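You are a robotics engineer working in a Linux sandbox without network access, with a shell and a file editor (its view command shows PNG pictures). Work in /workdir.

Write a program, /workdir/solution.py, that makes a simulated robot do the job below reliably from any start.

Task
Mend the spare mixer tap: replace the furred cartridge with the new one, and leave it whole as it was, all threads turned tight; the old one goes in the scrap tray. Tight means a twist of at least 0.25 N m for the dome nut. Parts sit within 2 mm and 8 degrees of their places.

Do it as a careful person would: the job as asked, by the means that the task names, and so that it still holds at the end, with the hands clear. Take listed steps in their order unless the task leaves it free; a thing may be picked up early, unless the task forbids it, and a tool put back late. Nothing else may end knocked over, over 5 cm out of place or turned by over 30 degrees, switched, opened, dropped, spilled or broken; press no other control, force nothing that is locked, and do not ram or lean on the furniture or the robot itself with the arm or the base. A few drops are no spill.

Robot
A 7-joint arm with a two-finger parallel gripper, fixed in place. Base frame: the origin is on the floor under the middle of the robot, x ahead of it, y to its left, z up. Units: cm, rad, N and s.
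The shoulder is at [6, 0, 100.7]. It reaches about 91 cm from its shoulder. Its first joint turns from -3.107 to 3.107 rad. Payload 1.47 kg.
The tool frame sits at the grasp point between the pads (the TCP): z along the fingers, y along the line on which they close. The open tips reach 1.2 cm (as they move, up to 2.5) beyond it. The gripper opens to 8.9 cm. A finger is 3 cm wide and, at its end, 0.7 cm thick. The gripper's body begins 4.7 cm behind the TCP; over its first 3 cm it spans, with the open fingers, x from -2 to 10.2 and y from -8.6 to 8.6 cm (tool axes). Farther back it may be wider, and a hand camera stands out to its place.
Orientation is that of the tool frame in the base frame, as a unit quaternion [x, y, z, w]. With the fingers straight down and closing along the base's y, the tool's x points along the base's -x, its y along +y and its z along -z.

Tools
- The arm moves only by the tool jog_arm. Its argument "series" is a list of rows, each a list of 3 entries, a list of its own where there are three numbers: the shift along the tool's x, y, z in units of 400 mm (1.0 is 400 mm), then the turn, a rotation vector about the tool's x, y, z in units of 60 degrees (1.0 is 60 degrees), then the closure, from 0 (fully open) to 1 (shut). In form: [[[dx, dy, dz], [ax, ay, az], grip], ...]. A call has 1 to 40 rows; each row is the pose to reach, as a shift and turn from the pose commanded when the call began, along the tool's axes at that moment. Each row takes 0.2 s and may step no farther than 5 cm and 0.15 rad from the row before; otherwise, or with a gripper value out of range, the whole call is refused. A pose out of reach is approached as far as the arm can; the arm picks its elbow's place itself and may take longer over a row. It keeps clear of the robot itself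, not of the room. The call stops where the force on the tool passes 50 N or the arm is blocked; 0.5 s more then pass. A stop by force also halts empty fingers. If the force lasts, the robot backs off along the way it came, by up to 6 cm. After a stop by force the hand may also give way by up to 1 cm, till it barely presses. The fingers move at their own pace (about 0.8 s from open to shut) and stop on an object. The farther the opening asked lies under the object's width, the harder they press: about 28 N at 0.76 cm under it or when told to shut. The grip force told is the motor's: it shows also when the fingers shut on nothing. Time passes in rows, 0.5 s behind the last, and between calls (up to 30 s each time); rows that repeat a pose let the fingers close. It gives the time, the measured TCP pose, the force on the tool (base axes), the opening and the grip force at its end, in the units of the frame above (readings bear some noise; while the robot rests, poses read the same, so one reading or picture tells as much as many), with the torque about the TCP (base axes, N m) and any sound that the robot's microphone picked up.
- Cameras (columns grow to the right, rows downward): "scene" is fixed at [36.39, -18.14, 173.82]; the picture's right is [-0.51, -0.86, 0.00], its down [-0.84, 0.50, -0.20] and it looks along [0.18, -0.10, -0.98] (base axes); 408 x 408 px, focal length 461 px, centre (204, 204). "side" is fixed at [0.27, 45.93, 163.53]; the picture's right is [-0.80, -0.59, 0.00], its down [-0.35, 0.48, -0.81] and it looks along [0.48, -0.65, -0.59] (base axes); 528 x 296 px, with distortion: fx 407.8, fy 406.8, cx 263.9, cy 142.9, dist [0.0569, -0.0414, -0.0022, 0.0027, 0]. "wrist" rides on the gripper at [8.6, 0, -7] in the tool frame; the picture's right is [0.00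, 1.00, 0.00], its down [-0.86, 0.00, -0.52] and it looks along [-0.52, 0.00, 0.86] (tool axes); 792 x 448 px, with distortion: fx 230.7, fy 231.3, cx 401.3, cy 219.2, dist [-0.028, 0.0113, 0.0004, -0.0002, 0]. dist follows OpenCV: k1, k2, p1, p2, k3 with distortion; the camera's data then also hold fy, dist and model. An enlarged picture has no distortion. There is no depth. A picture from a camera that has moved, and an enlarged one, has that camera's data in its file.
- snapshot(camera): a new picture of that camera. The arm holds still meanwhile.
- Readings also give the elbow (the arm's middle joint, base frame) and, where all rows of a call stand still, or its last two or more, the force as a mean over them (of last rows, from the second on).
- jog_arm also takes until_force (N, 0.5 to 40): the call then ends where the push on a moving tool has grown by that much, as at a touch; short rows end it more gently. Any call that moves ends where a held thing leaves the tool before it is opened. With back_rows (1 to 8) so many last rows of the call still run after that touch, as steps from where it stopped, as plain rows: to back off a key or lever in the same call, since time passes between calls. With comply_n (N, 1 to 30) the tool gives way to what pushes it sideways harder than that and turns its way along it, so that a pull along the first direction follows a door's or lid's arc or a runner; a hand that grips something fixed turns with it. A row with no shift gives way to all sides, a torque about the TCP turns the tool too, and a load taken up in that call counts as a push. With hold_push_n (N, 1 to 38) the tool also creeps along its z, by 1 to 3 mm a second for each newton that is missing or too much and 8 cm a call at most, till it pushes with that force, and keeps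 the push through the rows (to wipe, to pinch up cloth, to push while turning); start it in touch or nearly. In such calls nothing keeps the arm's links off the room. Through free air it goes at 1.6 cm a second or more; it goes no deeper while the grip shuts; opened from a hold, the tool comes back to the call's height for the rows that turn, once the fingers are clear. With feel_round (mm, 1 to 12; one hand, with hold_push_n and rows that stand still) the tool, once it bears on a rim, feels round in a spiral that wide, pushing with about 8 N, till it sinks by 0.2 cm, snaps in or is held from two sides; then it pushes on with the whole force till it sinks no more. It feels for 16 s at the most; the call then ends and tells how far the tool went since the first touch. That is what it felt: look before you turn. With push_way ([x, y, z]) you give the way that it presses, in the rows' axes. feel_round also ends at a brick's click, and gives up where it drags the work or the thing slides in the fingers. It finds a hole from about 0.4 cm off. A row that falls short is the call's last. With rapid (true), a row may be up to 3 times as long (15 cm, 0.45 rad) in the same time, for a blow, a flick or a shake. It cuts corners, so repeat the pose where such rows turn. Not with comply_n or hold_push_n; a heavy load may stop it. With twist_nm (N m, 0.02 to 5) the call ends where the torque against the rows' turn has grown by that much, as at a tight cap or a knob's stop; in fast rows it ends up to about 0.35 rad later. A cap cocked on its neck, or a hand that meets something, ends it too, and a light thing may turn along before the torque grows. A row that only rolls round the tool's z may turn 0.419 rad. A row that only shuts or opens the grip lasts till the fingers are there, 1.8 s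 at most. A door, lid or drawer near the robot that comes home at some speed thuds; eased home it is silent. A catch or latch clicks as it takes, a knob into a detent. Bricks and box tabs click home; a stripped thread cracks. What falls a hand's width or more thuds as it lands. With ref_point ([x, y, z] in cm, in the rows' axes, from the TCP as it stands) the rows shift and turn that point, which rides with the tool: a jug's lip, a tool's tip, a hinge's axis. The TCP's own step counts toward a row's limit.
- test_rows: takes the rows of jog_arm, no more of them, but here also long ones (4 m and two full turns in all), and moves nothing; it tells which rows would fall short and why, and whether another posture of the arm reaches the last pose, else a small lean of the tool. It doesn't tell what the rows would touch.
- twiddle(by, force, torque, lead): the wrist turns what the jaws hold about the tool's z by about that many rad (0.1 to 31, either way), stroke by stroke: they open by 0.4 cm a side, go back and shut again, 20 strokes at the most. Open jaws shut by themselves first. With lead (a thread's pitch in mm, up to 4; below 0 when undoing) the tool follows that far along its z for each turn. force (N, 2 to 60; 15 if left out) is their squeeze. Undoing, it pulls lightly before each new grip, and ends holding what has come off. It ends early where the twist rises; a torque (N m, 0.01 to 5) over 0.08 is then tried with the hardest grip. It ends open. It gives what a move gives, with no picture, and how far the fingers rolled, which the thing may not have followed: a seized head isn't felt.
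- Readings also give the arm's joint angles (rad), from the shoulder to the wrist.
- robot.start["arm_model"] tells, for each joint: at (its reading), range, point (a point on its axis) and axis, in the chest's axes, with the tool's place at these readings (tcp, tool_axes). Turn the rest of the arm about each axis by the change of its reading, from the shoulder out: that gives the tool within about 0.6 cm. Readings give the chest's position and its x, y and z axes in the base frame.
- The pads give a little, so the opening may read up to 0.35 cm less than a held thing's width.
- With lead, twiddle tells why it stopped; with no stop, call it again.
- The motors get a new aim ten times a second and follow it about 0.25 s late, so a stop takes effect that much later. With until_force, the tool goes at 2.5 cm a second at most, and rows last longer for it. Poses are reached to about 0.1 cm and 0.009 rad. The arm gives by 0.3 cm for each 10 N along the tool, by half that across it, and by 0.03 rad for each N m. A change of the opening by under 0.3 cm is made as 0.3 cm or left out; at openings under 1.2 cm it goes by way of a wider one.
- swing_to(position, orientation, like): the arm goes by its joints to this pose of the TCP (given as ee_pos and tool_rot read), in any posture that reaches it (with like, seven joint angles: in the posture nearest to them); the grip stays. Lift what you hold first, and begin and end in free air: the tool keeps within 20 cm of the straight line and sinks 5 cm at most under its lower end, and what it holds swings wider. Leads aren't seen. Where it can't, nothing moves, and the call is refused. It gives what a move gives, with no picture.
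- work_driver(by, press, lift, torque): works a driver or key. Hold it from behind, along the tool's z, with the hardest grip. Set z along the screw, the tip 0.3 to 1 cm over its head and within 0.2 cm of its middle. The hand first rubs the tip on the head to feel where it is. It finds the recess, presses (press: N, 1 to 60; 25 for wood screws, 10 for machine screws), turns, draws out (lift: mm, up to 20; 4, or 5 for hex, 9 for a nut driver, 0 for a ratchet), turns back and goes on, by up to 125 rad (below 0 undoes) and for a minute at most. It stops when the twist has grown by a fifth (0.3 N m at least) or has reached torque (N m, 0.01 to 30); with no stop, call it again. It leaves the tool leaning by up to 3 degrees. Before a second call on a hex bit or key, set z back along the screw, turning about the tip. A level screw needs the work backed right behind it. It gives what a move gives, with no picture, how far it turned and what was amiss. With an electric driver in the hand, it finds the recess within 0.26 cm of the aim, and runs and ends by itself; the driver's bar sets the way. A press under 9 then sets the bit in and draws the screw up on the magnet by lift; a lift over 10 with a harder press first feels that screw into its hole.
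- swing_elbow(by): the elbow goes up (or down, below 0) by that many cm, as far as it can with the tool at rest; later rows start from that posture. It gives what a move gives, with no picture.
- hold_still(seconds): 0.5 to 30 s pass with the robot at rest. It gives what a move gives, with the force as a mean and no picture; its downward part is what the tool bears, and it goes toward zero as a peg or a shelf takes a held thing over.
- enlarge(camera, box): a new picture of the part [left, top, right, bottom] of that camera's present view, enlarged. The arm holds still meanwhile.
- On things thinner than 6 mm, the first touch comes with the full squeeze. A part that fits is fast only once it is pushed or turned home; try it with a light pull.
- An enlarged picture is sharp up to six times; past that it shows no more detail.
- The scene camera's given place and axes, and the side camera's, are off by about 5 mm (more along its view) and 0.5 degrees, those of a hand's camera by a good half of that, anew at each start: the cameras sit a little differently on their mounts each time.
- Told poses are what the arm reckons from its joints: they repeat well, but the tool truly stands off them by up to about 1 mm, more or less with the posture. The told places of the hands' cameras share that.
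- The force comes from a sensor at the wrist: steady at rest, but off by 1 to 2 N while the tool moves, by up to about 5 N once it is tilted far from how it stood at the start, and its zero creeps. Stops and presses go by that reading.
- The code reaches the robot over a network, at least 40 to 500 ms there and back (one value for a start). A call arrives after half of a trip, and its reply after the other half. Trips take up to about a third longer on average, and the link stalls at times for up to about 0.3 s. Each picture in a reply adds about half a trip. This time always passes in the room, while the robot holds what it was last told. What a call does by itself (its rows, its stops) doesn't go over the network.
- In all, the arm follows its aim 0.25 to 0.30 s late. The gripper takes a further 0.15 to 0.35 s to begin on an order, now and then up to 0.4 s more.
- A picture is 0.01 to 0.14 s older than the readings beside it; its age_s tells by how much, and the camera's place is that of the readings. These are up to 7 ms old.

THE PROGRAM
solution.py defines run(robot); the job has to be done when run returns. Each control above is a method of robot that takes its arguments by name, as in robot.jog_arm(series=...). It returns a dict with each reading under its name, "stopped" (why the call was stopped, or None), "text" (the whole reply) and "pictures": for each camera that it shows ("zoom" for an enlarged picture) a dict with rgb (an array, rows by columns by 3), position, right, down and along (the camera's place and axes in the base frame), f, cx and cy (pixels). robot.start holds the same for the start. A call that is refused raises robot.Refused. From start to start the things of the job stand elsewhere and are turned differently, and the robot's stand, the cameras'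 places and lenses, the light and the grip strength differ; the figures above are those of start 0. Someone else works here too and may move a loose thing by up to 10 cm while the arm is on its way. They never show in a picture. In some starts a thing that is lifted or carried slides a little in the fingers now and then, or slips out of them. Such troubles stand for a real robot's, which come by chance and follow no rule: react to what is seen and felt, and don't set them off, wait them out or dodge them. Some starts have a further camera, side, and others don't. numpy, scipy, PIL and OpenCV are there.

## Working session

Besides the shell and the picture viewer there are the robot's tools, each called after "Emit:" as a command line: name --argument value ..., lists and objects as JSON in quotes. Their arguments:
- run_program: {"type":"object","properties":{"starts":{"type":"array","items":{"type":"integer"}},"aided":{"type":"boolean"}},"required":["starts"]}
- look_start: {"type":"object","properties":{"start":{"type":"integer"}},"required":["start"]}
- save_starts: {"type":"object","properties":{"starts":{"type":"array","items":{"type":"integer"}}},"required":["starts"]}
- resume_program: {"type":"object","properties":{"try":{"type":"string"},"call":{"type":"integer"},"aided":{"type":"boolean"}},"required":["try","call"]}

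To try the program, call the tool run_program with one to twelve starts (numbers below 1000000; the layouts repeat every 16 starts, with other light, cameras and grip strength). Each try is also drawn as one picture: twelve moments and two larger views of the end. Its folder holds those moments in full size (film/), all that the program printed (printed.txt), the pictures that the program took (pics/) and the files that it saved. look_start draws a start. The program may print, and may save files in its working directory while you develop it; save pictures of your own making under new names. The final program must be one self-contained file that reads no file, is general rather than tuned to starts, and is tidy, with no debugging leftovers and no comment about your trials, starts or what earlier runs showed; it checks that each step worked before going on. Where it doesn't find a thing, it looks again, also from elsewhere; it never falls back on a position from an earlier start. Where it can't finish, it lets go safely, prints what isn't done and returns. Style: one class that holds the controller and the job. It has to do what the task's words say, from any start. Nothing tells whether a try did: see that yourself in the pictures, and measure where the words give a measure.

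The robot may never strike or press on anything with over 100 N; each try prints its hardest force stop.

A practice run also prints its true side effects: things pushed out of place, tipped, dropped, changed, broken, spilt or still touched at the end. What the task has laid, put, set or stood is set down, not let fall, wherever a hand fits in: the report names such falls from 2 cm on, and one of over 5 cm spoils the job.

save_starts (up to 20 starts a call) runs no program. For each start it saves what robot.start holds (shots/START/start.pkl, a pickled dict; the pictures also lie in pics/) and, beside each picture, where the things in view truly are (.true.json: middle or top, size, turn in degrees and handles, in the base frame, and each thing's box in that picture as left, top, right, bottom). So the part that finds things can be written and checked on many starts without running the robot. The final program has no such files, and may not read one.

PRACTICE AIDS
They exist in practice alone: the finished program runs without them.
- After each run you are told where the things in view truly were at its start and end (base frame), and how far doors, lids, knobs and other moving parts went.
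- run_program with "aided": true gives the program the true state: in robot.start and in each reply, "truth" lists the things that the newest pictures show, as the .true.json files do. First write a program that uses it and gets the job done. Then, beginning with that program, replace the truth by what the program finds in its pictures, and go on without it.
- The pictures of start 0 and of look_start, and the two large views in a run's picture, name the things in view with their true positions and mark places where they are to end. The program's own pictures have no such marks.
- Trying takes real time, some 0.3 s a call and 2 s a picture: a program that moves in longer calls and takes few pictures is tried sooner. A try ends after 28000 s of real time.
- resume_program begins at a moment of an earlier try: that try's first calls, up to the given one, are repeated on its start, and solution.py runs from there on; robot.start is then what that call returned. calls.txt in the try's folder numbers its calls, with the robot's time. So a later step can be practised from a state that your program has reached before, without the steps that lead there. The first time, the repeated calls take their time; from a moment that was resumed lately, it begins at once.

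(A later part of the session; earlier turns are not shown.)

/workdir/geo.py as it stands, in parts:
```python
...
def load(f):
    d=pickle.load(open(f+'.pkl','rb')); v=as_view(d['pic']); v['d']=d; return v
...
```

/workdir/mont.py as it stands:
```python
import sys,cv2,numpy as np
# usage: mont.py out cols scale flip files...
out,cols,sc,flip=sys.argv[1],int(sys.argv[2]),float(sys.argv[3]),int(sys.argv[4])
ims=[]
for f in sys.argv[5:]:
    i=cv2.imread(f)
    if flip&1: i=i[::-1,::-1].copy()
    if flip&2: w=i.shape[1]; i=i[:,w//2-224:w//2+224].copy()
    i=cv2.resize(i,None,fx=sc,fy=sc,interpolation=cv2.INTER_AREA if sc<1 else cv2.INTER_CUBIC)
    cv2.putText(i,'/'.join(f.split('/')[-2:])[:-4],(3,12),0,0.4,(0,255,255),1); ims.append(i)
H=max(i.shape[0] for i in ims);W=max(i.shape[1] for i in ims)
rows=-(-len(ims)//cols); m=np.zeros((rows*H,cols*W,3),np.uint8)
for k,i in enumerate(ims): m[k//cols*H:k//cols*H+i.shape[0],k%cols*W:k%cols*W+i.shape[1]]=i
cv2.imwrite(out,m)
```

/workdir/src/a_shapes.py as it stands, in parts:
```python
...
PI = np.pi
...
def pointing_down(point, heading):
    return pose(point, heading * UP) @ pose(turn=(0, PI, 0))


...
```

View /workdir/runs/008_start5/film.png

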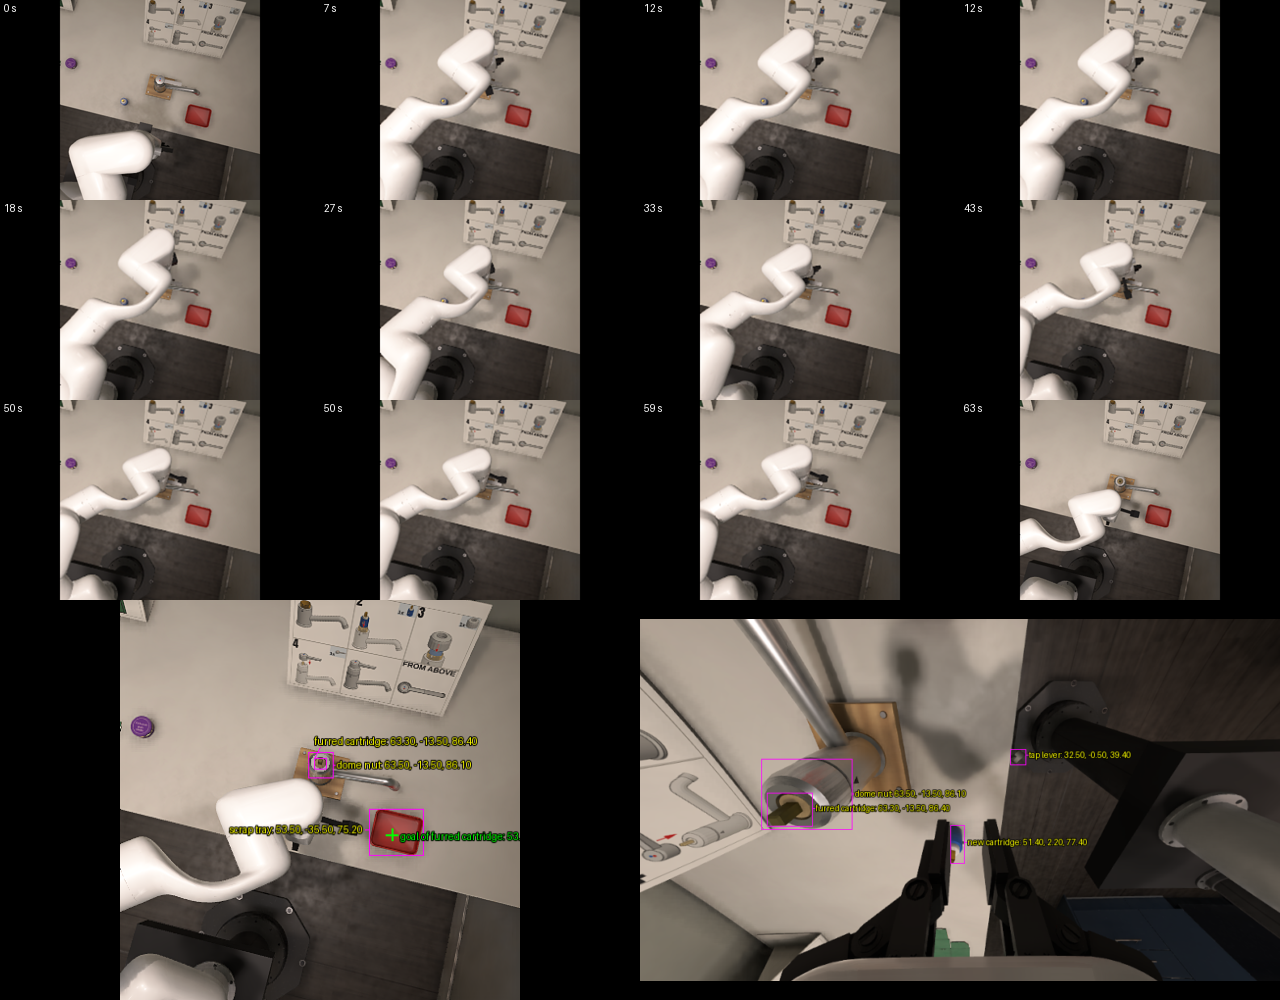

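```bash
cd /workdir && ls runs runs/008_start5 runs/008_start5/film | head -80; python3 - <<'E'
import pickle
for s,ns in ((5,(43,)),(6,(227,))):
    L=pickle.load(open(f'runs/008_start{s}/log.pkl','rb'))
    for n in ns: print(n, L[n][0], len(L[n][1]['series']), L[n][1]['series'][0], L[n][2]['text'][:1500], L[n][2].get('truth'), '\n')
E
grep -h '^\*' runs/008_start6/printed.txt | cut -c1-200
```

```text
runs:
002_start0
003_start0
004_start0
005_start0
006_start0
007_start0
008_start1
008_start2
008_start3
008_start4
008_start5
008_start6

runs/008_start5:
bare.png
calls.txt
film
film.png
log.pkl
pics
printed.txt
solution.py
v040_hold.jpg

runs/008_start5/film:
00_0s.png
01_7s.png
02_12s.png
03_12s.png
04_18s.png
05_27s.png
06_33s.png
07_43s.png
08_50s.png
09_50s.png
10_59s.png
11_63s.png
43 jog_arm 7 [[-0.00028192258754060616, 0.05849201530277437, -8.289796270517513e-05], [-0.0005947620477893912, -4.348199195951091e-05, 0.0011232691621362967], 1.0] time_s: 62.9
ee_pos: [49.53, -13.39, 93.8]
tool_rot: [-0.706, 0.708, 0.004, 0.0]
ft_force: [-0.2, 0.0, -0.3]
ft_torque: [-0.01, -0.03, 0.0]
grip_width: 2.41
finger_force: 1.8
joint angles: [-2.014, -0.81, 1.415, 2.075, 0.827, 1.342, 0.654]
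elbow: [19.48, 16.4, 121.52]
joints allow a turn about the tool's z of: [2.618, -5.061]
chest position: [-0.0, -0.02, 100.71]
chest axes: [[1.0, 0.0, 0.0], [0.0, 1.0, 0.0], [0.0, 0.0, 1.0]]
heard: thud
stopped in row 7: the held thing left the tool; the commanded pose is now the measured one [{'name': 'new cartridge', 'centre': [51.4, 2.2, 77.4], 'size': [3.5, 3.8, 6.8], 'yaw': -108.0, 'tilt': 0, 'foot_top_z': [74.0, 80.8]}, {'name': 'dome nut', 'centre': [63.5, -13.5, 86.1], 'size': [5.6, 5.6, 3.5], 'yaw': -90.0, 'tilt': 0, 'foot_top_z': [84.4, 87.9]}, {'name': 'tap lever', 'centre': [35.8, -2.9, 51.0], 'size': [11.8, 4.4, 3.6], 'yaw': -13.0, 'tilt': 133, 'foot_top_z': [45.4, 56.6]}, {'name': 'mixer scrap', 'top': [53.5, -35.5, 74.4], 'size': [11.4, 9.0], 'yaw': -90.0}, {'name': 'scrap tray', 'centre': [53.5, -35.5, 75.2], 'size': [12.0, 9.6, 2.5], 'yaw': -90.0, 'tilt': 0, 'foot_top_z': [74.0, 76.5]}] 

227 jog_arm 7 [[-8.705084714542011e-05, 8.65597281205055e-05, -0.06137176808571745], [-2.876832563897077e-20, -2.834392026331433e-20, -4.597772920747202e-19], 1.0] time_s: 454.9
ee_pos: [44.6, -18.55, 87.39]
tool_rot: [0.709, -0.705, -0.001, -0.002]
ft_force: [0.2, -0.2, -0.2]
ft_torque: [0.03, 0.04, 0.01]
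grip_width: 2.97
finger_force: 1.1
joint angles: [-2.016, 0.321, 1.602, 2.321, -0.417, 0.876, 1.431]
elbow: [6.79, -10.51, 128.51]
joints allow a turn about the tool's z of: [2.618, -5.061]
chest position: [0.01, 0.01, 100.71]
chest axes: [[1.0, 0.0, 0.0], [0.0, 1.0, 0.0], [0.0, 0.0, 1.0]]
stopped in row 5: the held thing left the tool; the commanded pose is now the measured one [{'name': 'new cartridge', 'centre': [58.4, -18.5, 86.4], 'size': [3.5, 3.8, 6.8], 'yaw': -90.0, 'tilt': 0, 'foot_top_z': [83.0, 89.8]}, {'name': 'dome nut', 'centre': [58.5, -18.5, 86.1], 'size': [5.6, 5.6, 3.5], 'yaw': -139.0, 'tilt': 0, 'foot_top_z': [84.4, 87.9]}, {'name': 'tap lever', 'centre': [44.2, -20.9, 75.8], 'size': [11.8, 4.4, 3.6], 'yaw': -99.0, 'tilt': 0, 'foot_top_z': [74.0, 77.6]}, {'name': 'mixer scrap', 'top': [48.5, -40.5, 74.4], 'size': [11.4, 9.0], 'yaw': -90.0}, {'name': 'scrap tray', 'centre': [48.5, -40.5, 75.2], 'size': [12.0, 9.6, 2.5], 'yaw': -90.0, 'tilt': 0, 'foot_top_z': [74.0, 76.5]}, {'name': 'leaflet', 'centre': [80.2, -33.4, 87.3], 'size': [42.0, 19.3, 26.5], 'yaw': -82.0, 'tilt': 0, 'foot_top_z': [74.0, 100.5]}] 

* 31 tap [0.55] <[58.58, -18.38, 74.05] yaw -89.4 tilt 0.0> <[-0.03, -0.21, 0.17] yaw -0.4 tilt 0.2>
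* 31 card 0.4 <[70.76, -34.24, 74.05] yaw -83.6 tilt 0.0>
* 31 card [0.56] <[70.89, -34.45, 74.05] yaw -82.0 tilt 0.0>
* 31 notice [new cartridge] None <[55.59, -7.31, 74.05] yaw -0.0 tilt 0.0>
* 31 notice [new cartridge] None <[56.1, -7.23, 74.05] yaw -0.0 tilt 0.0>
* 31 notice [tray new cartridge] <[49.17, -40.27, 74.05] yaw 91.0 tilt 0.0> <[56.8, -7.25, 74.05] yaw -0.0 tilt 0.0>
* 31 notice [tray] <[48.91, -40.06, 74.05] yaw 90.4 tilt 0.0> <[56.8, -7.25, 74.05] yaw -0.0 tilt 0.0>
* 31 choose lever [2.3 2.0]
* 44 hold lever [0.57 0.57] <[58.62, -18.39, 91.13] yaw -89.3 tilt 0.3> <[-0.03, -0.07, -0.05] yaw -0.1 tilt 0.2> ERR [0.06, 0.12, 0.04] yaw 0.7 truetilt 0
* 46 notice [new cartridge] <[48.91, -40.06, 74.05] yaw 90.4 tilt 0.0> <[59.83, 4.36, 74.05] yaw -0.0 tilt 0.0>
* 46 park <[0.0, -14.0, 0.0] yaw -0.0 tilt 0.0>
* 49 hold lever [0.54 0.55] <[44.59, -18.51, 76.56] yaw -89.5 tilt 0.2> <[0.03, 0.08, 0.04] yaw -0.3 tilt 0.2> ERR [0.11, 0.08, 0.06] yaw 0.5 truetilt 0
* 50 set_down True -0.02
* 88 hold nut [0.53 0.53] <[58.48, -18.29, 90.68] yaw -145.9 tilt 0.4> <[0.01, -0.02, -0.06] yaw 0.0 tilt 0.2> ERR [-0.01, 0.1, 0.13] yaw 173.1 truetilt 0
* 91 notice [new cartridge] <[48.91, -40.06, 74.05] yaw 90.4 tilt 0.0> <[55.56, -6.79, 74.05] yaw -0.0 tilt 0.0>
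* 91 park <[-8.0, -12.0, 0.0] yaw 21.5 tilt 0.0>
* 94 hold nut [0.51 0.51] <[46.42, -10.67, 76.53] yaw -67.5 tilt 0.2> <[-0.01, -0.06, 0.02] yaw -0.0 tilt 0.0> ERR [0.02, 0.13, 0.08] yaw 172.5 truetilt 0
* 95 set_down True 0.03
* 100 notice [tray] <[48.68, -40.42, 74.05] yaw 90.8 tilt 0.0> <[55.56, -6.79, 74.05] yaw -0.0 tilt 0.0>
* 112 hold old cartridge [0.49 0.49] <[58.56, -18.36, 86.6] yaw -89.1 tilt 0.3> <[-0.02, -0.03, -0.04] yaw 0.2 tilt 0.3> ERR [0.09, 0.14, 0.0] yaw 0.9 truetilt 0
* 115 notice [tray new cartridge] <[48.67, -40.42, 74.05] yaw 90.7 tilt 0.0> <[54.98, -7.48, 74.05] yaw -0.0 tilt 0.0>
* 118 hold old cartridge [0.47 0.47] <[48.62, -40.38, 76.91] yaw -133.9 tilt 0.2> <[-0.01, -0.02, 0.11] yaw -0.3 tilt 0.0> ERR [0.1, 0.14, 0.01] yaw 0.1 truetilt 0
* 119 set_down True 0.06
* 122 measure old cartridge 0.49 <[48.69, -40.46, 74.44] yaw -133.7 tilt 0.0> ERR [0.08, 0.14, 0.04] yaw 0.3 truetilt 0
* 125 notice [new cartridge] <[48.67, -40.42, 74.05] yaw 90.7 tilt 0.0> <[55.88, -7.28, 74.05] yaw -0.0 tilt 0.0>
* 129 study 0.61 [0.32 0.07 0.0 -0.02] <[55.98, -6.6, 74.02] yaw 17.3 tilt 0.0> ERR [0.12, 0.16, 0.02] yaw 0.3 truetilt 0
* 131 study 0.6 [0.37 0.23 0.09 -0.01] <[55.96, -6.61, 74.06] yaw 17.6 tilt 0.1> ERR [0.1, 0.15, 0.06] yaw 0.6 truetilt 0
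* 133 study 0.59 [0.33 0.15 0.09 0.06] <[55.95, -6.6, 74.05] yaw 18.6 tilt 0.1> ERR [0.09, 0.16, 0.05] yaw 1.6 truetilt 0
* 133 choose new cartridge [2.15 2.1]
* 138 measure new cartridge 0.59 <[55.99, -6.6, 74.02] yaw 17.5 tilt 0.1> ERR [0.12, 0.16, 0.02] yaw 0.5 truetilt 0
* 152 hold new cartridge [0.49 0.49] <[58.54, -18.29, 87.27] yaw -89.3 tilt 0.1> <[-0.12, -0.03, 0.03] yaw 0.0 tilt 0.1> ERR [0.09, 0.11, 0.07] yaw 0.7 truetilt 0
* 156 slide 0.08 [-0.5, -0.3, 2.9]
* 159 measure new cartridge 0.49 <[58.53, -18.32, 83.12] yaw -89.9 tilt 0.3> ERR [-0.0, 0.18, 0.12] yaw 0.1 truetilt 0
* 159 choose nut [1.85 2.21]
* 164 measure nut 0.52 <[46.48, -10.56, 74.06] yaw -71.9 tilt 0.1> ERR [0.08, 0.14, 0.01] yaw 168.1 truetilt 0
* 178 hold nut [0.51 0.51] <[58.65, -18.37, 91.17] yaw 27.0 tilt 0.3> <[-0.02, 0.04, 0.06] yaw 0.0 tilt 0.2> ERR [0.04, 0.12, 0.12] yaw 168.0 truetilt 0
* 182 slide 0.09 [-0.5, 0.5, 1.0]
* 215 measure nut 0.5 <[58.55, -18.33, 84.43] yaw 89.9 tilt 0.2> ERR [0.05, 0.16, 0.08] yaw -131.1 truetilt 0
* 215 choose lever [2.3 3.11]
* 220 measure lever 0.6 <[44.62, -18.54, 74.03] yaw -89.7 tilt 0.0> ERR [0.03, 0.16, 0.03] yaw 0.3 truetilt 0
```

```bash
cd /workdir && python3 - <<'E'
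import pickle,numpy as np
np.set_printoptions(suppress=True,precision=2,linewidth=200)
for s in (1,6):
    L=pickle.load(open(f'runs/008_start{s}/log.pkl','rb'))
    if s==1: print(L[0][2]['arm_model'])
    last=None
    for n,(nm,kw,o) in enumerate(L):
        if 'joint angles' in o:
            q=np.array(o['joint angles'])
            if last is None or np.abs(q-last)[:6].max()>0.25:
                print(s,n,nm,o['ee_pos'],q,o['elbow']); last=q
E
```

```text
{'at': [-1.52018, -0.79988, 0.75992, 2.13733, 0.51854, 1.63502, 2.24397], 'range': [[-3.05433, 3.05433], [-2.02458, 2.05949], [-3.05433, 3.05433], [-0.05236, 3.15905], [-3.05433, 3.05433], [-1.65806, 3.10669], [-3.05433, 3.05433]], 'point': [[6.0, 0.0, 0.0], [6.0, 0.0, 0.0], [4.94, 20.99, 20.42], [8.68, 18.52, 23.15], [32.7, -5.49, 32.08], [32.7, -5.49, 32.08], [37.44, -11.43, 22.38]], 'axis': [[0.0, 0.0, 1.0], [0.9987, 0.0506, 0.0], [-0.0363, 0.7163, 0.6968], [0.6997, 0.5161, -0.4941], [0.6215, -0.7807, 0.0646], [0.7823, 0.6229, 0.0005], [0.0007, -0.0001, -1.0]], 'slides': [False, False, False, False, False, False, False], 'tcp': [37.45, -11.43, 7.4], 'tool_axes': [[-1.0, 0.0008, -0.0007], [0.0008, 1.0, -0.0001], [0.0007, -0.0001, -1.0]]}
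1 0 start [37.46, -11.43, 108.08] [-1.52 -0.8   0.76  2.14  0.52  1.64  2.24] [8.71, 18.48, 123.81]
1 2 jog_arm [52.72, -25.79, 108.71] [-2.71 -0.43  1.91  1.44  0.4   1.56  2.09] [20.49, 1.32, 126.7]
1 5 jog_arm [58.51, -28.58, 103.58] [-2.99 -0.65  2.1   1.23  0.56  1.55  2.06] [26.29, -1.5, 122.38]
1 21 jog_arm [58.49, -28.52, 93.25] [-2.92 -0.69  2.15  1.49  0.59  1.29 -2.7 ] [27.28, 0.2, 121.49]
1 26 jog_arm [58.48, -28.53, 94.3] [-2.81 -0.84  1.89  1.46  0.8   1.41 -1.24] [29.29, 2.61, 119.02]
1 30 jog_arm [58.46, -28.5, 94.33] [-2.77 -1.13  1.56  1.43  1.13  1.64  1.78] [32.48, 4.8, 113.3]
1 47 jog_arm [44.5, -28.62, 93.82] [-2.47 -0.96  1.43  1.97  0.95  1.45  0.27] [27.72, 10.51, 118.18]
1 48 jog_arm [44.44, -28.65, 79.18] [-2.56 -1.08  1.74  2.1   1.2   1.2   0.17] [30.78, 10.1, 113.79]
1 53 jog_arm [44.41, -28.68, 95.59] [-2.47 -0.92  1.41  1.94  0.9   1.47  0.29] [27.01, 9.99, 119.17]
1 54 jog_arm [58.34, -28.54, 95.5] [-2.78 -1.15  1.51  1.41  1.17  1.69  2.05] [32.69, 4.51, 113.0]
1 64 jog_arm [58.45, -28.48, 87.29] [-2.88 -0.79  2.12  1.58  0.72  1.19 -3.06] [29.21, 1.4, 119.41]
1 67 jog_arm [58.45, -28.61, 87.26] [-2.74 -1.26  1.59  1.52  1.25  1.57  2.02] [33.8, 5.99, 109.6]
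1 71 jog_arm [58.48, -28.52, 87.27] [-2.88 -0.8   2.1   1.57  0.73  1.2  -3.07] [29.32, 1.52, 119.11]
1 74 jog_arm [58.39, -28.56, 87.43] [-2.74 -1.26  1.58  1.53  1.26  1.57  2.01] [33.72, 6.11, 109.72]
1 78 jog_arm [58.45, -28.47, 87.57] [-2.88 -0.78  2.12  1.58  0.72  1.18 -3.07] [28.99, 1.4, 119.63]
1 81 jog_arm [58.42, -28.68, 87.51] [-2.75 -1.26  1.58  1.52  1.25  1.58  2.03] [33.79, 5.9, 109.59]
1 85 jog_arm [58.48, -28.55, 87.68] [-2.88 -0.8   2.1   1.56  0.73  1.21 -3.06] [29.31, 1.39, 119.2]
1 92 jog_arm [56.53, -16.57, 93.86] [-2.37 -0.69  1.76  1.79  0.71  1.29 -2.05] [23.51, 9.82, 122.68]
1 93 jog_arm [56.54, -16.54, 79.29] [-2.49 -0.86  2.02  1.92  0.94  1.02 -2.16] [27.71, 10.5, 118.22]
1 98 jog_arm [56.55, -16.5, 95.57] [-2.36 -0.66  1.75  1.77  0.68  1.31 -2.02] [22.91, 9.4, 123.29]
1 99 jog_arm [50.85, -40.94, 95.5] [-3.06 -1.13  1.56  1.35  1.14  1.67 -2.16] [32.8, -3.1, 113.31]
6 0 start [42.73, -16.96, 107.59] [-0.73 -0.26  0.26  1.99  0.07  1.4   2.65] [4.89, 2.8, 130.3]
6 2 jog_arm [52.69, -15.94, 108.72] [-0.64  0.06  0.33  1.63 -0.01  1.46  2.37] [12.42, -2.68, 129.71]
6 8 jog_arm [58.75, -18.43, 103.63] [-0.75  0.32  0.51  1.48 -0.15  1.39  0.88] [17.59, -7.31, 127.1]
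6 14 jog_arm [58.77, -18.42, 103.68] [-1.09  0.43  0.97  1.48 -0.36  1.42 -2.13] [16.7, -11.11, 126.2]
6 21 jog_arm [58.58, -18.34, 93.28] [-1.11  0.48  0.94  1.72 -0.43  1.16 -2.07] [16.99, -12.8, 125.19]
6 26 jog_arm [58.64, -18.36, 94.33] [-0.91  0.38  0.68  1.7  -0.25  1.15 -0.62] [17.6, -9.7, 126.32]
6 30 jog_arm [58.6, -18.35, 94.28] [-0.51  0.32  0.2   1.71 -0.06  1.13  2.4 ] [18.79, -6.01, 126.91]
6 47 jog_arm [44.56, -18.47, 93.86] [-0.73 -0.1   0.28  2.24  0.04  1.02  1.09] [8.4, -0.21, 130.39]
6 48 jog_arm [44.54, -18.43, 79.25] [-0.78  0.18  0.33  2.4  -0.11  0.57  1.2 ] [14.5, -6.0, 128.61]
6 53 jog_arm [44.59, -18.45, 95.53] [-0.76 -0.13  0.3   2.21  0.04  1.06  1.09] [7.88, 0.31, 130.4]
6 54 jog_arm [58.6, -18.33, 95.51] [-0.62  0.32  0.34  1.68 -0.11  1.16  2.71] [18.29, -6.78, 127.01]
6 64 jog_arm [58.58, -18.46, 87.31] [-1.29  0.79  1.21  1.77 -0.8   1.17 -2.14] [16.81, -19.8, 120.09]
6 67 jog_arm [58.56, -18.32, 87.28] [-0.58  0.4   0.28  1.81 -0.14  0.95  2.74] [20.19, -7.62, 125.69]
6 71 jog_arm [58.58, -18.45, 87.46] [-1.29  0.78  1.2   1.77 -0.79  1.17 -2.14] [16.89, -19.59, 120.3]
6 74 jog_arm [58.64, -18.32, 87.5] [-0.58  0.4   0.28  1.81 -0.12  0.95  2.72] [20.09, -7.6, 125.8]
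6 78 jog_arm [58.57, -18.42, 87.64] [-1.28  0.76  1.19  1.76 -0.77  1.17 -2.15] [16.92, -19.3, 120.59]
6 81 jog_arm [58.68, -18.35, 87.58] [-0.58  0.4   0.27  1.8  -0.13  0.96  2.73] [20.18, -7.5, 125.71]
6 85 jog_arm [58.59, -18.43, 87.74] [-1.27  0.75  1.18  1.76 -0.76  1.16 -2.17] [16.91, -19.1, 120.79]
6 92 jog_arm [46.51, -10.54, 93.79] [-1.33 -0.27  1.02  2.27  0.27  1.03  2.13] [9.1, 6.09, 129.69]
6 93 jog_arm [46.53, -10.65, 79.29] [-1.28  0.28  0.99  2.42 -0.41  0.6   2.65] [13.29, -9.2, 128.1]
6 98 jog_arm [46.53, -10.59, 95.64] [-1.35 -0.32  1.01  2.24  0.31  1.09  2.1 ] [8.9, 7.29, 129.41]
6 99 jog_arm [48.87, -40.15, 95.52] [-1.4   0.55  0.85  1.52 -0.42  1.27  1.83] [13.0, -17.4, 123.81]
6 106 jog_arm [58.6, -18.35, 88.55] [-1.16  0.59  0.99  1.78 -0.56  1.08  1.58] [17.49, -15.5, 123.4]
6 117 jog_arm [48.59, -40.44, 82.38] [-1.36  0.69  0.74  1.69 -0.54  0.98  1.9 ] [14.0, -20.5, 120.7]
6 123 jog_arm [48.55, -40.46, 95.51] [-1.4   0.54  0.83  1.53 -0.4   1.25  1.82] [12.89, -17.09, 124.01]
6 124 jog_arm [54.69, -7.41, 95.58] [-1.31  0.24  1.24  1.97 -0.25  1.11  1.75] [13.01, -7.01, 128.79]
6 128 jog_arm [55.62, -7.2, 85.08] [-1.03  0.41  0.94  2.06 -0.43  0.87  2.66] [17.1, -10.2, 126.3]
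6 130 jog_arm [55.73, -6.58, 85.1] [-1.23  0.62  1.22  2.04 -0.71  0.99  1.27] [16.9, -15.82, 123.5]
6 132 jog_arm [55.72, -6.62, 85.14] [-1.32  0.89  1.42  2.01 -0.97  1.18 -0.15] [16.71, -21.2, 118.61]
6 135 jog_arm [55.69, -6.55, 95.66] [-1.2   0.24  1.15  1.94 -0.25  1.11  2.35] [13.8, -6.78, 128.61]
6 142 jog_arm [55.95, -6.56, 79.53] [-0.95  0.55  0.87  2.07 -0.6   0.79  2.6 ] [19.91, -12.49, 123.9]
6 147 jog_arm [56.04, -6.58, 93.87] [-1.14  0.3   1.11  1.94 -0.3   1.09  2.4 ] [14.79, -7.98, 128.0]
6 148 jog_arm [58.59, -18.38, 93.83] [-1.36  1.06  1.6   1.65 -1.07  1.55 -1.81] [16.38, -23.87, 115.1]
6 161 jog_arm [46.4, -10.52, 95.56] [-1.86  0.8   1.89  2.19 -0.77  1.35 -0.29] [5.09, -20.51, 122.3]
6 163 jog_arm [46.35, -10.49, 80.98] [-1.68  0.83  1.48  2.34 -1.03  1.03 -0.18] [8.89, -22.29, 120.2]
6 173 jog_arm [46.32, -10.57, 93.88] [-1.87  0.77  1.86  2.22 -0.77  1.3  -0.22] [5.21, -20.0, 122.82]
6 174 jog_arm [58.58, -18.35, 93.82] [-1.36  1.06  1.6   1.65 -1.07  1.56 -2.01] [16.4, -23.88, 115.11]
6 183 jog_arm [58.6, -18.41, 87.48] [-1.05  0.52  0.83  1.8  -0.44  1.    2.94] [18.2, -13.5, 124.31]
6 185 jog_arm [58.61, -18.46, 87.51] [-1.37  1.14  1.52  1.73 -1.16  1.47 -1.98] [16.6, -25.09, 112.71]
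6 189 jog_arm [58.59, -18.42, 87.41] [-1.05  0.53  0.84  1.8  -0.45  1.01  2.94] [18.2, -13.61, 124.19]
6 191 jog_arm [58.63, -18.37, 87.39] [-1.37  1.15  1.53  1.73 -1.16  1.47 -1.97] [16.52, -25.21, 112.5]
6 195 jog_arm [58.49, -18.42, 87.15] [-1.04  0.53  0.82  1.8  -0.46  1.01  2.95] [18.39, -13.41, 124.21]
6 197 jog_arm [58.6, -18.38, 87.3] [-1.37  1.15  1.52  1.73 -1.15  1.45 -1.98] [16.41, -25.21, 112.6]
6 201 jog_arm [58.56, -18.41, 87.11] [-1.28  0.79  1.2   1.76 -0.8   1.18  0.82] [16.99, -19.8, 119.99]
6 217 jog_arm [44.59, -18.71, 95.47] [-2.22  0.45  1.9   2.19 -0.46  1.14  1.48] [3.2, -11.9, 127.8]
6 219 jog_arm [44.77, -18.63, 80.8] [-1.67  0.41  1.22  2.36 -0.6   0.72  1.54] [9.5, -13.9, 126.81]
6 227 jog_arm [44.6, -18.55, 87.39] [-2.02  0.32  1.6   2.32 -0.42  0.88  1.43] [6.79, -10.51, 128.51]
```

```bash
cd /workdir && python3 mont.py /tmp/m.png 4 0.8 0 runs/008_start6/film/*.png && grep -n "fit_nut" runs/008_start6/printed.txt | tail -22 | cut -c1-200;  grep -h "fit_nut" runs/008_start2/printed.txt | tail -8 | cut -c1-200; grep -h "fit_nut" runs/008_start4/printed.txt | tail -8 | cut -c1-200
```

```text
197:. 193 settle<fit_nut t391.0 p[58.54, -18.38, 87.29] h-47.5 tl0 F[0.2, -0.2, 0.1] Tz0.0 w7.05 f0.0 q7 -1.98  
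198:. 194 grip<close_on<fit_nut t393.5 p[58.51, -18.34, 87.29] h-47.6 tl0 F[-2.44, -0.39, 0.7] Tz-0.03 w5.59 f27.8 q7 -1.98  
199:. 195 fit_nut t399.9 p[58.49, -18.42, 87.15] h9.1 tl0 F[-0.6, -3.0, 0.2] Tz-0.04 w5.59 f28.5 q7 2.95  
200:. 196 grip<release<fit_nut t402.6 p[58.5, -18.41, 87.15] h8.7 tl0 F[0.07, -0.42, -0.01] Tz0.0 w7.07 f0.1 q7 2.95  
201:. 197 settle<fit_nut t407.1 p[58.6, -18.38, 87.3] h-48.2 tl0 F[0.0, 0.0, 0.3] Tz-0.01 w7.07 f0.0 q7 -1.98  
202:. 198 settle<fit_nut t408.3 p[58.63, -18.34, 87.23] h-47.9 tl0 F[0.1, -0.2, 0.0] Tz0.0 w7.07 f0.1 q7 -1.98  
203:. 199 settle<fit_nut t409.6 p[58.61, -18.35, 87.19] h-47.9 tl0 F[0.2, -0.2, 0.5] Tz0.0 w7.07 f0.0 q7 -1.98  
204:. 200 grip<close_on<fit_nut t412.0 p[58.54, -18.41, 87.2] h-47.9 tl0 F[-0.18, -0.27, 0.41] Tz-0.01 w5.72 f27.7 q7 -1.98  
205:. 201 fit_nut t416.2 p[58.56, -18.41, 87.11] h142.7 tl0 F[1.1, 0.1, 0.1] Tz-0.1 w5.67 f26.9 q7 0.82 stopped in row 17: the torque grew by the amount asked; the commanded  
206:. 202 fit_nut t417.5 p[58.56, -18.41, 87.11] h141.9 tl0 F[0.8, -0.2, 0.1] Tz0.11 w5.67 f26.9 q7 0.83  
207:. 203 fit_nut t418.8 p[58.56, -18.42, 87.11] h140.7 tl0 F[-0.2, -0.1, 0.4] Tz0.03 w5.67 f26.0 q7 0.85  
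208:. 204 fit_nut t420.0 p[58.55, -18.42, 87.11] h139.9 tl0 F[0.7, 0.1, 0.0] Tz0.28 w5.67 f26.8 q7 0.86  
209:. 205 fit_nut t421.3 p[58.55, -18.41, 87.11] h139.0 tl0 F[-0.1, -0.4, 0.5] Tz0.3 w5.67 f26.2 q7 0.87  
210:. 206 fit_nut t422.6 p[58.56, -18.43, 87.11] h137.8 tl0 F[0.4, -0.5, 0.0] Tz0.3 w5.67 f26.1 q7 0.89  
211:. 207 fit_nut t423.8 p[58.55, -18.41, 87.11] h136.3 tl0 F[-0.5, 0.1, 0.1] Tz0.22 w5.64 f25.5 q7 0.92  
212:. 208 fit_nut t425.1 p[58.56, -18.42, 87.12] h135.3 tl0 F[0.3, -0.4, 0.2] Tz0.29 w5.64 f25.4 q7 0.93  
213:. 209 fit_nut t426.4 p[58.55, -18.42, 87.11] h134.2 tl0 F[0.9, 0.5, 0.4] Tz0.24 w5.64 f25.0 q7 0.95  
214:. 210 fit_nut t427.6 p[58.54, -18.41, 87.11] h133.3 tl0 F[-0.1, 0.2, 0.9] Tz0.21 w5.59 f25.1 q7 0.97  
215:. 211 fit_nut t428.9 p[58.53, -18.39, 87.11] h132.2 tl0 F[-1.6, -0.4, 0.9] Tz0.35 w5.59 f25.1 q7 0.99  
216:. 212 fit_nut t430.2 p[58.52, -18.38, 87.11] h131.2 tl0 F[-2.2, 0.6, 0.9] Tz0.45 w5.59 f25.6 q7 1.00  
217:. 213 grip<release<fit_nut t431.9 p[58.53, -18.42, 87.14] h130.2 tl0 F[-0.09, 0.47, 0.09] Tz0.0 w7.07 f0.1 q7 1.02  
218:. 214 fit_nut t433.5 p[58.49, -18.49, 93.13] h130.2 tl0 F[0.5, 0.0, 0.2] Tz0.0 w7.07 f0.0 q7 0.98  
. 198 fit_nut t339.8 p[43.84, 38.87, 87.2] h-154.1 tl0 F[0.3, -0.1, 0.1] Tz0.19 w5.61 f26.1 q7 0.42  
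. 199 fit_nut t340.8 p[43.84, 38.87, 87.2] h-155.2 tl0 F[0.4, -0.4, 0.1] Tz0.25 w5.61 f26.0 q7 0.44  
. 200 fit_nut t341.8 p[43.84, 38.87, 87.2] h-156.3 tl0 F[-0.2, 0.0, 0.1] Tz0.23 w5.61 f26.0 q7 0.46  
. 201 fit_nut t342.8 p[43.84, 38.87, 87.2] h-157.4 tl0 F[0.4, -0.2, 0.2] Tz0.35 w5.61 f26.0 q7 0.47  
. 202 fit_nut t343.8 p[43.84, 38.87, 87.2] h-158.2 tl0 F[-0.2, -0.3, 0.2] Tz0.29 w5.61 f25.9 q7 0.49  
. 203 fit_nut t344.8 p[43.85, 38.87, 87.2] h-159.3 tl0 F[0.1, -0.2, 0.1] Tz0.47 w5.61 f26.5 q7 0.51  
. 204 grip<release<fit_nut t346.4 p[43.85, 38.87, 87.2] h-160.3 tl0 F[-0.1, -0.12, 0.12] Tz0.0 w7.07 f0.1 q7 0.52  
. 205 fit_nut t347.8 p[43.83, 38.88, 93.27] h-160.3 tl0 F[-0.2, -0.2, 0.0] Tz0.0 w7.07 f0.0 q7 0.51  
. 191 fit_nut t347.7 p[68.39, -23.43, 86.99] h138.3 tl1 F[-4.1, 0.6, -0.1] Tz0.12 w5.6 f25.2 q7 0.78  
. 192 fit_nut t348.8 p[68.39, -23.42, 86.99] h137.0 tl0 F[-2.3, 1.9, -0.1] Tz0.16 w5.6 f25.0 q7 0.81  
. 193 fit_nut t349.8 p[68.4, -23.43, 86.99] h136.2 tl0 F[-4.0, 1.5, 1.9] Tz0.02 w5.6 f25.1 q7 0.82  
. 194 fit_nut t350.8 p[68.41, -23.44, 86.99] h135.1 tl0 F[-1.4, 1.3, 0.0] Tz0.33 w5.6 f25.7 q7 0.84  
. 195 fit_nut t351.9 p[68.41, -23.44, 86.99] h134.1 tl0 F[-4.9, 0.7, 0.0] Tz0.35 w5.6 f26.1 q7 0.86  
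. 196 fit_nut t352.9 p[68.41, -23.44, 86.99] h133.1 tl0 F[-4.9, 0.4, 0.5] Tz0.48 w5.63 f25.3 q7 0.87  
. 197 grip<release<fit_nut t354.5 p[68.54, -23.5, 87.01] h132.0 tl0 F[-1.36, 0.14, -0.03] Tz0.01 w7.07 f0.0 q7 0.89  
. 198 fit_nut t356.0 p[68.46, -23.49, 93.07] h132.0 tl0 F[-0.4, -0.4, 0.2] Tz0.0 w7.07 f0.1 q7 0.85  
```

```bash
cd /workdir && python3 - <<'E'
import pickle,numpy as np
from scipy.spatial.transform import Rotation
for d,a,b in (('007_start0',199,206),('008_start6',200,215),('008_start2',192,206),('008_start4',186,199)):
    L=pickle.load(open(f'runs/{d}/log.pkl','rb'))
    for n in range(a,b):
        nm,kw,o=L[n]
        if 'tool_rot' not in o: continue
        R=Rotation.from_quat(o['tool_rot']).as_matrix()
        t=[x for x in o.get('truth') or [] if x['name']=='dome nut']
        print(d,n,round(np.degrees(np.arctan2(-R[0,1],R[1,1])),1),o['ft_torque'],o['grip_width'],t and (t[0]['yaw'],t[0]['foot_top_z'],t[0]['centre']))
    print()
E
grep -n -i "went\|moving\|turn" runs/007_start0/printed.txt | head -3; tail -3 runs/007_start0/calls.txt | cut -c1-300
```

```text
007_start0 199 -48.9 [-0.03, 0.01, 0.0] 7.05 (-139.0, [84.5, 88.0], [68.5, -23.5, 86.2])
007_start0 200 -49.0 [0.14, -0.39, 0.04] 5.6 (-139.0, [84.5, 88.0], [68.5, -23.5, 86.2])
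007_start0 201 139.3 [0.04, -0.17, -0.54] 5.6 (49.0, [84.4, 87.9], [68.5, -23.5, 86.1])
007_start0 202 139.5 [0.08, -0.14, -0.1] 5.6 (49.0, [84.4, 87.9], [68.5, -23.5, 86.1])
007_start0 203 138.9 [0.09, -0.23, 0.48] 5.6 (49.0, [84.4, 87.9], [68.5, -23.5, 86.1])
007_start0 204 137.8 [0.0, -0.02, 0.0] 7.08 (49.0, [84.4, 87.9], [68.5, -23.5, 86.1])
007_start0 205 137.8 [-0.02, -0.03, 0.0] 7.08 (49.0, [84.4, 87.9], [68.5, -23.5, 86.1])

008_start6 200 -47.9 [-0.09, 0.06, -0.01] 5.72 (31.0, [84.5, 88.0], [58.5, -18.5, 86.2])
008_start6 201 142.7 [-0.14, 0.13, -0.1] 5.67 (-133.0, [84.4, 87.9], [58.5, -18.5, 86.1])
008_start6 202 141.9 [-0.03, 0.11, 0.11] 5.67 (-133.0, [84.4, 87.9], [58.5, -18.5, 86.1])
008_start6 203 140.7 [0.07, 0.01, 0.03] 5.67 (-135.0, [84.4, 87.9], [58.5, -18.5, 86.1])
008_start6 204 139.9 [-0.08, 0.1, 0.28] 5.67 (-135.0, [84.4, 87.9], [58.5, -18.5, 86.1])
008_start6 205 139.0 [0.12, -0.09, 0.3] 5.67 (-136.0, [84.4, 87.9], [58.5, -18.5, 86.1])
008_start6 206 137.8 [-0.02, 0.08, 0.3] 5.67 (-136.0, [84.4, 87.9], [58.5, -18.5, 86.1])
008_start6 207 136.3 [0.0, 0.08, 0.22] 5.64 (-136.0, [84.4, 87.9], [58.5, -18.5, 86.1])
008_start6 208 135.3 [0.0, 0.13, 0.29] 5.64 (-136.0, [84.4, 87.9], [58.5, -18.5, 86.1])
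008_start6 209 134.2 [-0.41, 0.43, 0.24] 5.64 (-137.0, [84.4, 87.9], [58.5, -18.5, 86.1])
008_start6 210 133.3 [-0.27, 0.4, 0.21] 5.59 (-137.0, [84.4, 87.9], [58.5, -18.5, 86.1])
008_start6 211 132.2 [0.16, -0.03, 0.35] 5.59 (-138.0, [84.4, 87.9], [58.5, -18.5, 86.1])
008_start6 212 131.2 [0.21, -0.17, 0.45] 5.59 (-139.0, [84.4, 87.9], [58.5, -18.5, 86.1])
008_start6 213 130.2 [0.05, 0.04, 0.0] 7.07 (-139.0, [84.4, 87.9], [58.5, -18.5, 86.1])
008_start6 214 130.2 [0.0, 0.09, 0.0] 7.07 (-139.0, [84.4, 87.9], [58.5, -18.5, 86.1])

008_start2 192 73.9 [0.07, -0.05, 0.03] 5.67 (-100.0, [84.5, 88.0], [43.8, 38.9, 86.2])
008_start2 193 74.0 [0.0, -0.03, -0.01] 7.04 (-100.0, [84.5, 88.0], [43.8, 38.9, 86.2])
008_start2 194 17.0 [0.01, -0.01, 0.0] 7.04 (-100.0, [84.5, 88.0], [43.8, 38.9, 86.2])
008_start2 195 17.0 [-0.22, -0.17, -0.06] 5.67 (-100.0, [84.5, 88.0], [43.8, 38.9, 86.2])
008_start2 196 -152.3 [-0.14, -0.08, -0.02] 5.61 (95.0, [84.4, 87.9], [43.8, 38.9, 86.1])
008_start2 197 -153.2 [0.11, 0.0, -0.06] 5.61 (94.0, [84.4, 87.9], [43.8, 38.9, 86.1])
008_start2 198 -154.1 [0.21, 0.13, 0.19] 5.61 (93.0, [84.4, 87.9], [43.8, 38.9, 86.1])
008_start2 199 -155.2 [0.36, 0.14, 0.25] 5.61 (92.0, [84.4, 87.9], [43.8, 38.9, 86.1])
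008_start2 200 -156.3 [-0.12, -0.2, 0.23] 5.61 (91.0, [84.4, 87.9], [43.8, 38.9, 86.1])
008_start2 201 -157.4 [0.2, 0.12, 0.35] 5.61 (90.0, [84.4, 87.9], [43.8, 38.9, 86.1])
008_start2 202 -158.2 [-0.04, -0.19, 0.29] 5.61 (89.0, [84.4, 87.9], [43.8, 38.9, 86.1])
008_start2 203 -159.3 [0.05, -0.01, 0.47] 5.61 (89.0, [84.4, 87.9], [43.8, 38.9, 86.1])
008_start2 204 -160.3 [0.02, -0.05, 0.0] 7.07 (88.0, [84.4, 87.9], [43.8, 38.9, 86.1])
008_start2 205 -160.3 [0.04, -0.04, 0.0] 7.07 (88.0, [84.4, 87.9], [43.8, 38.9, 86.1])

008_start4 186 -49.4 [0.03, -0.01, 0.01] 7.07 (-148.0, [84.5, 88.0], [68.5, -23.5, 86.2])
008_start4 187 -49.4 [0.3, -0.38, 0.05] 5.72 (-148.0, [84.5, 88.0], [68.5, -23.5, 86.2])
008_start4 188 141.0 [0.32, -0.26, -0.01] 5.6 (51.0, [84.4, 87.9], [68.5, -23.5, 86.2])
008_start4 189 140.3 [0.36, -0.37, 0.05] 5.6 (50.0, [84.4, 87.9], [68.5, -23.5, 86.1])
008_start4 190 139.3 [0.23, -0.36, 0.13] 5.6 (49.0, [84.4, 87.9], [68.5, -23.5, 86.1])
008_start4 191 138.3 [0.41, -0.4, 0.12] 5.6 (49.0, [84.4, 87.9], [68.5, -23.5, 86.1])
008_start4 192 137.0 [-0.15, 0.31, 0.16] 5.6 (47.0, [84.4, 87.9], [68.5, -23.5, 86.1])
008_start4 193 136.2 [-0.2, 0.46, 0.02] 5.6 (47.0, [84.4, 87.9], [68.5, -23.5, 86.1])
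008_start4 194 135.1 [0.03, 0.06, 0.33] 5.6 (46.0, [84.4, 87.9], [68.5, -23.5, 86.1])
008_start4 195 134.1 [0.31, -0.33, 0.35] 5.6 (45.0, [84.4, 87.9], [68.5, -23.5, 86.1])
008_start4 196 133.1 [0.36, -0.18, 0.48] 5.63 (44.0, [84.4, 87.9], [68.5, -23.5, 86.1])
008_start4 197 132.0 [0.03, -0.02, 0.01] 7.07 (44.0, [84.4, 87.9], [68.5, -23.5, 86.1])
008_start4 198 132.0 [0.06, -0.07, 0.0] 7.07 (44.0, [84.4, 87.9], [68.5, -23.5, 86.1])

254 412.9 s jog_arm
255 413.8 s jog_arm
256 414.8 s jog_arm
```

```bash
cd /workdir && cat > /tmp/x1.py <<'E'
def run(robot):
    class S: pass
    import pickle
    def st(o):
        R = Rotation.from_quat(o['tool_rot']).as_matrix()
        t=[x for x in o.get('truth') or [] if x['name']=='dome nut']
        return f"h{np.degrees(np.arctan2(-R[0,1],R[1,1])):.1f} T{o['ft_torque']} F{o['ft_force']} w{o['grip_width']} f{o['finger_force']} nut {t and t[0]['yaw']} {o.get('heard','')} {(o['stopped'] or '')[:40]}"
    def roll(a,n,**k):
        return robot.jog_arm(series=[[[0,0,0],[0,0,a*(i+1)/n*3/PI],1.0] for i in range(n)],**k)
    print(st(robot.start))
    print(st(roll(2.75,14)))
    for k in range(36):
        o=roll(0.02,1); print(k,st(o))
        if k%3==0: print('     ',[robot.hold_still(seconds=0.5)['ft_torque'][2] for _ in range(6)])
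    print(robot.hold_still(seconds=2)['text'])
    o=robot.jog_arm(series=[[[0,0,0],[0,0,0],0.2]]*2); print(st(o))
    o=robot.jog_arm(series=[[[0,0,0],[0,0,-0.3*(i+1)],0.2] for i in range(4)]); print(st(o))
    o=robot.twiddle(by=1.0,force=40,torque=0.4,lead=1.5); print(st(o)); print(o['text'])
    o=robot.twiddle(by=1.0,force=40,torque=0.7,lead=1.5); print(st(o)); print(o['text'])
    o=robot.jog_arm(series=[[[0,0,-0.06*(i+1)],[0,0,0],0.2] for i in range(5)]); print(st(o))
    for p,roll_ in (((50,-40,99),1.0),((66,-22,97),4.5),((42,10,97),2.0)):
        b=np.arctan2(p[1],p[0]-6); T=pointing_down(p,b+roll_)
        o=robot.swing_to(position=list(p),orientation=Rotation.from_matrix(T[:3,:3]).as_quat().tolist(),like=[b,0.3,0,1.7,0,1.2,PI-roll_]); print(o['text'])
    print(robot.test_rows(series=[[[0,0,0.3],[0,0,0],0.2],[[0.9,0,0.3],[0,0.7,0],0.2],[[1.9,0,0.3],[0,0.7,0],0.2]]))
E
cat src/a_shapes.py /tmp/x1.py > solution.py
```

```text
(no output)
```

Emit:
resume_program --try "007_start0" --call 200 --aided true

```text
start 0: the program ran to its end; ended at 492 s after 119 calls; force stops 0; side effects: none; picture: runs/009_start0/film.png
truly, at the start (base frame, cm): new cartridge middle [52.5, -14.9, 77.4], turned 164.0 degrees; dome nut middle [68.5, -23.5, 86.1], turned -90.0 degrees; tap lever middle [68.5, -27.2, 89.9], turned -90.0 degrees; mixer scrap top [58.5, -45.5, 74.4], turned -90.0 degrees; scrap tray middle [58.5, -45.5, 75.2], turned -90.0 degrees
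truly, at the end (base frame, cm): new cartridge middle [68.3, -23.5, 86.4], turned -91.0 degrees; dome nut middle [68.5, -23.5, 86.1], turned 41.0 degrees; tap lever middle [54.6, -29.0, 75.8], turned -90.0 degrees; furred cartridge middle [58.3, -45.4, 77.8], turned -130.0 degrees; mixer scrap top [58.5, -45.5, 74.4], turned -90.0 degrees; candle tin middle [69.5, 24.5, 75.1], turned -90.0 degrees; green gift box right inner wall middle [65.0, 34.0, 74.1], turned to 0.0 degrees (shut 90.0, open 0.0); green gift box right front ear middle [56.3, 42.6, 74.1], turned to -0.0 degrees (shut 90.0, open 0.0); green gift box right wall top middle [65.0, 37.6, 74.1], turned to 0.0 degrees (shut 90.0, open 0.0)
truly, parts that move: green gift box right inner wall turns from 90 (shut) to 0 (open) degrees: 0 at the start, 0 to 0 on the way, 0 at the end; green gift box right front ear turns from 90 (shut) to 0 (open) degrees: -0 at the start, -0 to -0 on the way, -0 at the end; green gift box right wall top turns from 90 (shut) to 0 (open) degrees: 0 at the start, 0 to 0 on the way, 0 at the end

joint angles: [-0.66, 0.421, -0.101, 1.421, 0.044, 1.302, 2.117]
elbow: [18.91, -10.71, 125.33]
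chest position: [0.02, -0.0, 100.69]
chest axes: [[1.0, 0.0, 0.0], [0.0, 1.0, 0.0], [0.0, 0.0, 1.0]]
time_s: 488.6
ee_pos: [66.01, -22.0, 96.98]
tool_rot: [0.875, 0.483, 0.001, 0.0]
ft_force: [0.1, 0.2, 0.8]
ft_torque: [-0.03, 0.0, 0.0]
grip_width: 7.0
finger_force: 0.2
joint angles: [-0.394, 0.614, 0.066, 1.18, -0.038, 1.346, -1.34]
elbow: [25.69, -7.79, 121.61]
chest position: [0.02, -0.0, 100.69]
chest axes: [[1.0, 0.0, 0.0], [0.0, 1.0, 0.0], [0.0, 0.0, 1.0]]
time_s: 492.1
ee_pos: [41.97, 10.02, 96.97]
tool_rot: [0.907, -0.422, 0.002, -0.001]
ft_force: [0.1, 0.3, 0.9]
ft_torque: [-0.05, 0.02, 0.0]
grip_width: 7.0
finger_force: 0.0
joint angles: [0.101, -0.332, 0.157, 2.365, 0.056, 1.1, 1.094]
elbow: [1.31, 0.28, 130.1]
chest position: [0.02, -0.0, 100.69]
chest axes: [[1.0, 0.0, 0.0], [0.0, 1.0, 0.0], [0.0, 0.0, 1.0]]
{'stopped': None, 'text': 'would fall short: row 3 (row 3: the arm is stretched; short by 12.8 cm and 0.0 rad; no clear posture reaches the last pose from here)', 'would fall short': 'row 3 (row 3: the arm is stretched; short by 12.8 cm and 0.0 rad; no clear posture reaches the last pose from here)', 'truth': [{'name': 'new cartridge', 'centre': [68.3, -23.5, 86.4], 'size': [3.5, 3.8, 6.8], 'yaw': -91.0, 'tilt': 0, 'foot_top_z': [83.0, 89.8]}, {'name': 'dome nut', 'centre': [68.5, -23.5, 86.1], 'size': [5.6, 5.6, 3.5], 'yaw': 41.0, 'tilt': 0, 'foot_top_z': [84.4, 87.9]}, {'name': 'tap lever', 'centre': [54.6, -29.0, 75.8], 'size': [11.8, 4.4, 3.6], 'yaw': -90.0, 'tilt': 0, 'foot_top_z': [74.0, 77.6]}, {'name': 'mixer scrap', 'top': [58.5, -45.5, 74.4], 'size': [11.4, 9.0], 'yaw': -90.0}, {'name': 'candle tin', 'centre': [69.5, 24.5, 75.1], 'size': [5.5, 5.5, 2.2], 'yaw': -90.0, 'tilt': 0, 'foot_top_z': [74.0, 76.2]}, {'name': 'green gift box right inner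 wall', 'centre': [65.0, 34.0, 74.1], 'handles': [[65.0, 31.5, 74.1]], 'moves': 'turns', 'axis': [-1.0, 0.0, 0.0], 'pivot': [65.0, 37.3, 74.1], 'now': 0.0, 'shut_open': [90.0, 0.0]}, {'name': 'green gift box right front ear', 'centre': [56.3, 42.6, 74.1], 'handles': [[56.7, 40.8, 74.1]], 'moves': 'turns', 'axis': [-1.0, 0.0, 0.0], 'pivot': [56.1, 45.0, 74.1], 'now': -0.0, 'shut_open': [90.0, 0.0]}, {'name': 'green gift box right wall top', 'centre': [65.0, 37.6, 74.1], 'moves': 'turns', 'axis': [-1.0, 0.0, 0.0], 'pivot': [65.0, 38.0, 74.1], 'now': 0.0, 'shut_open': [90.0, 0.0]}], 'pictures': {}}
```

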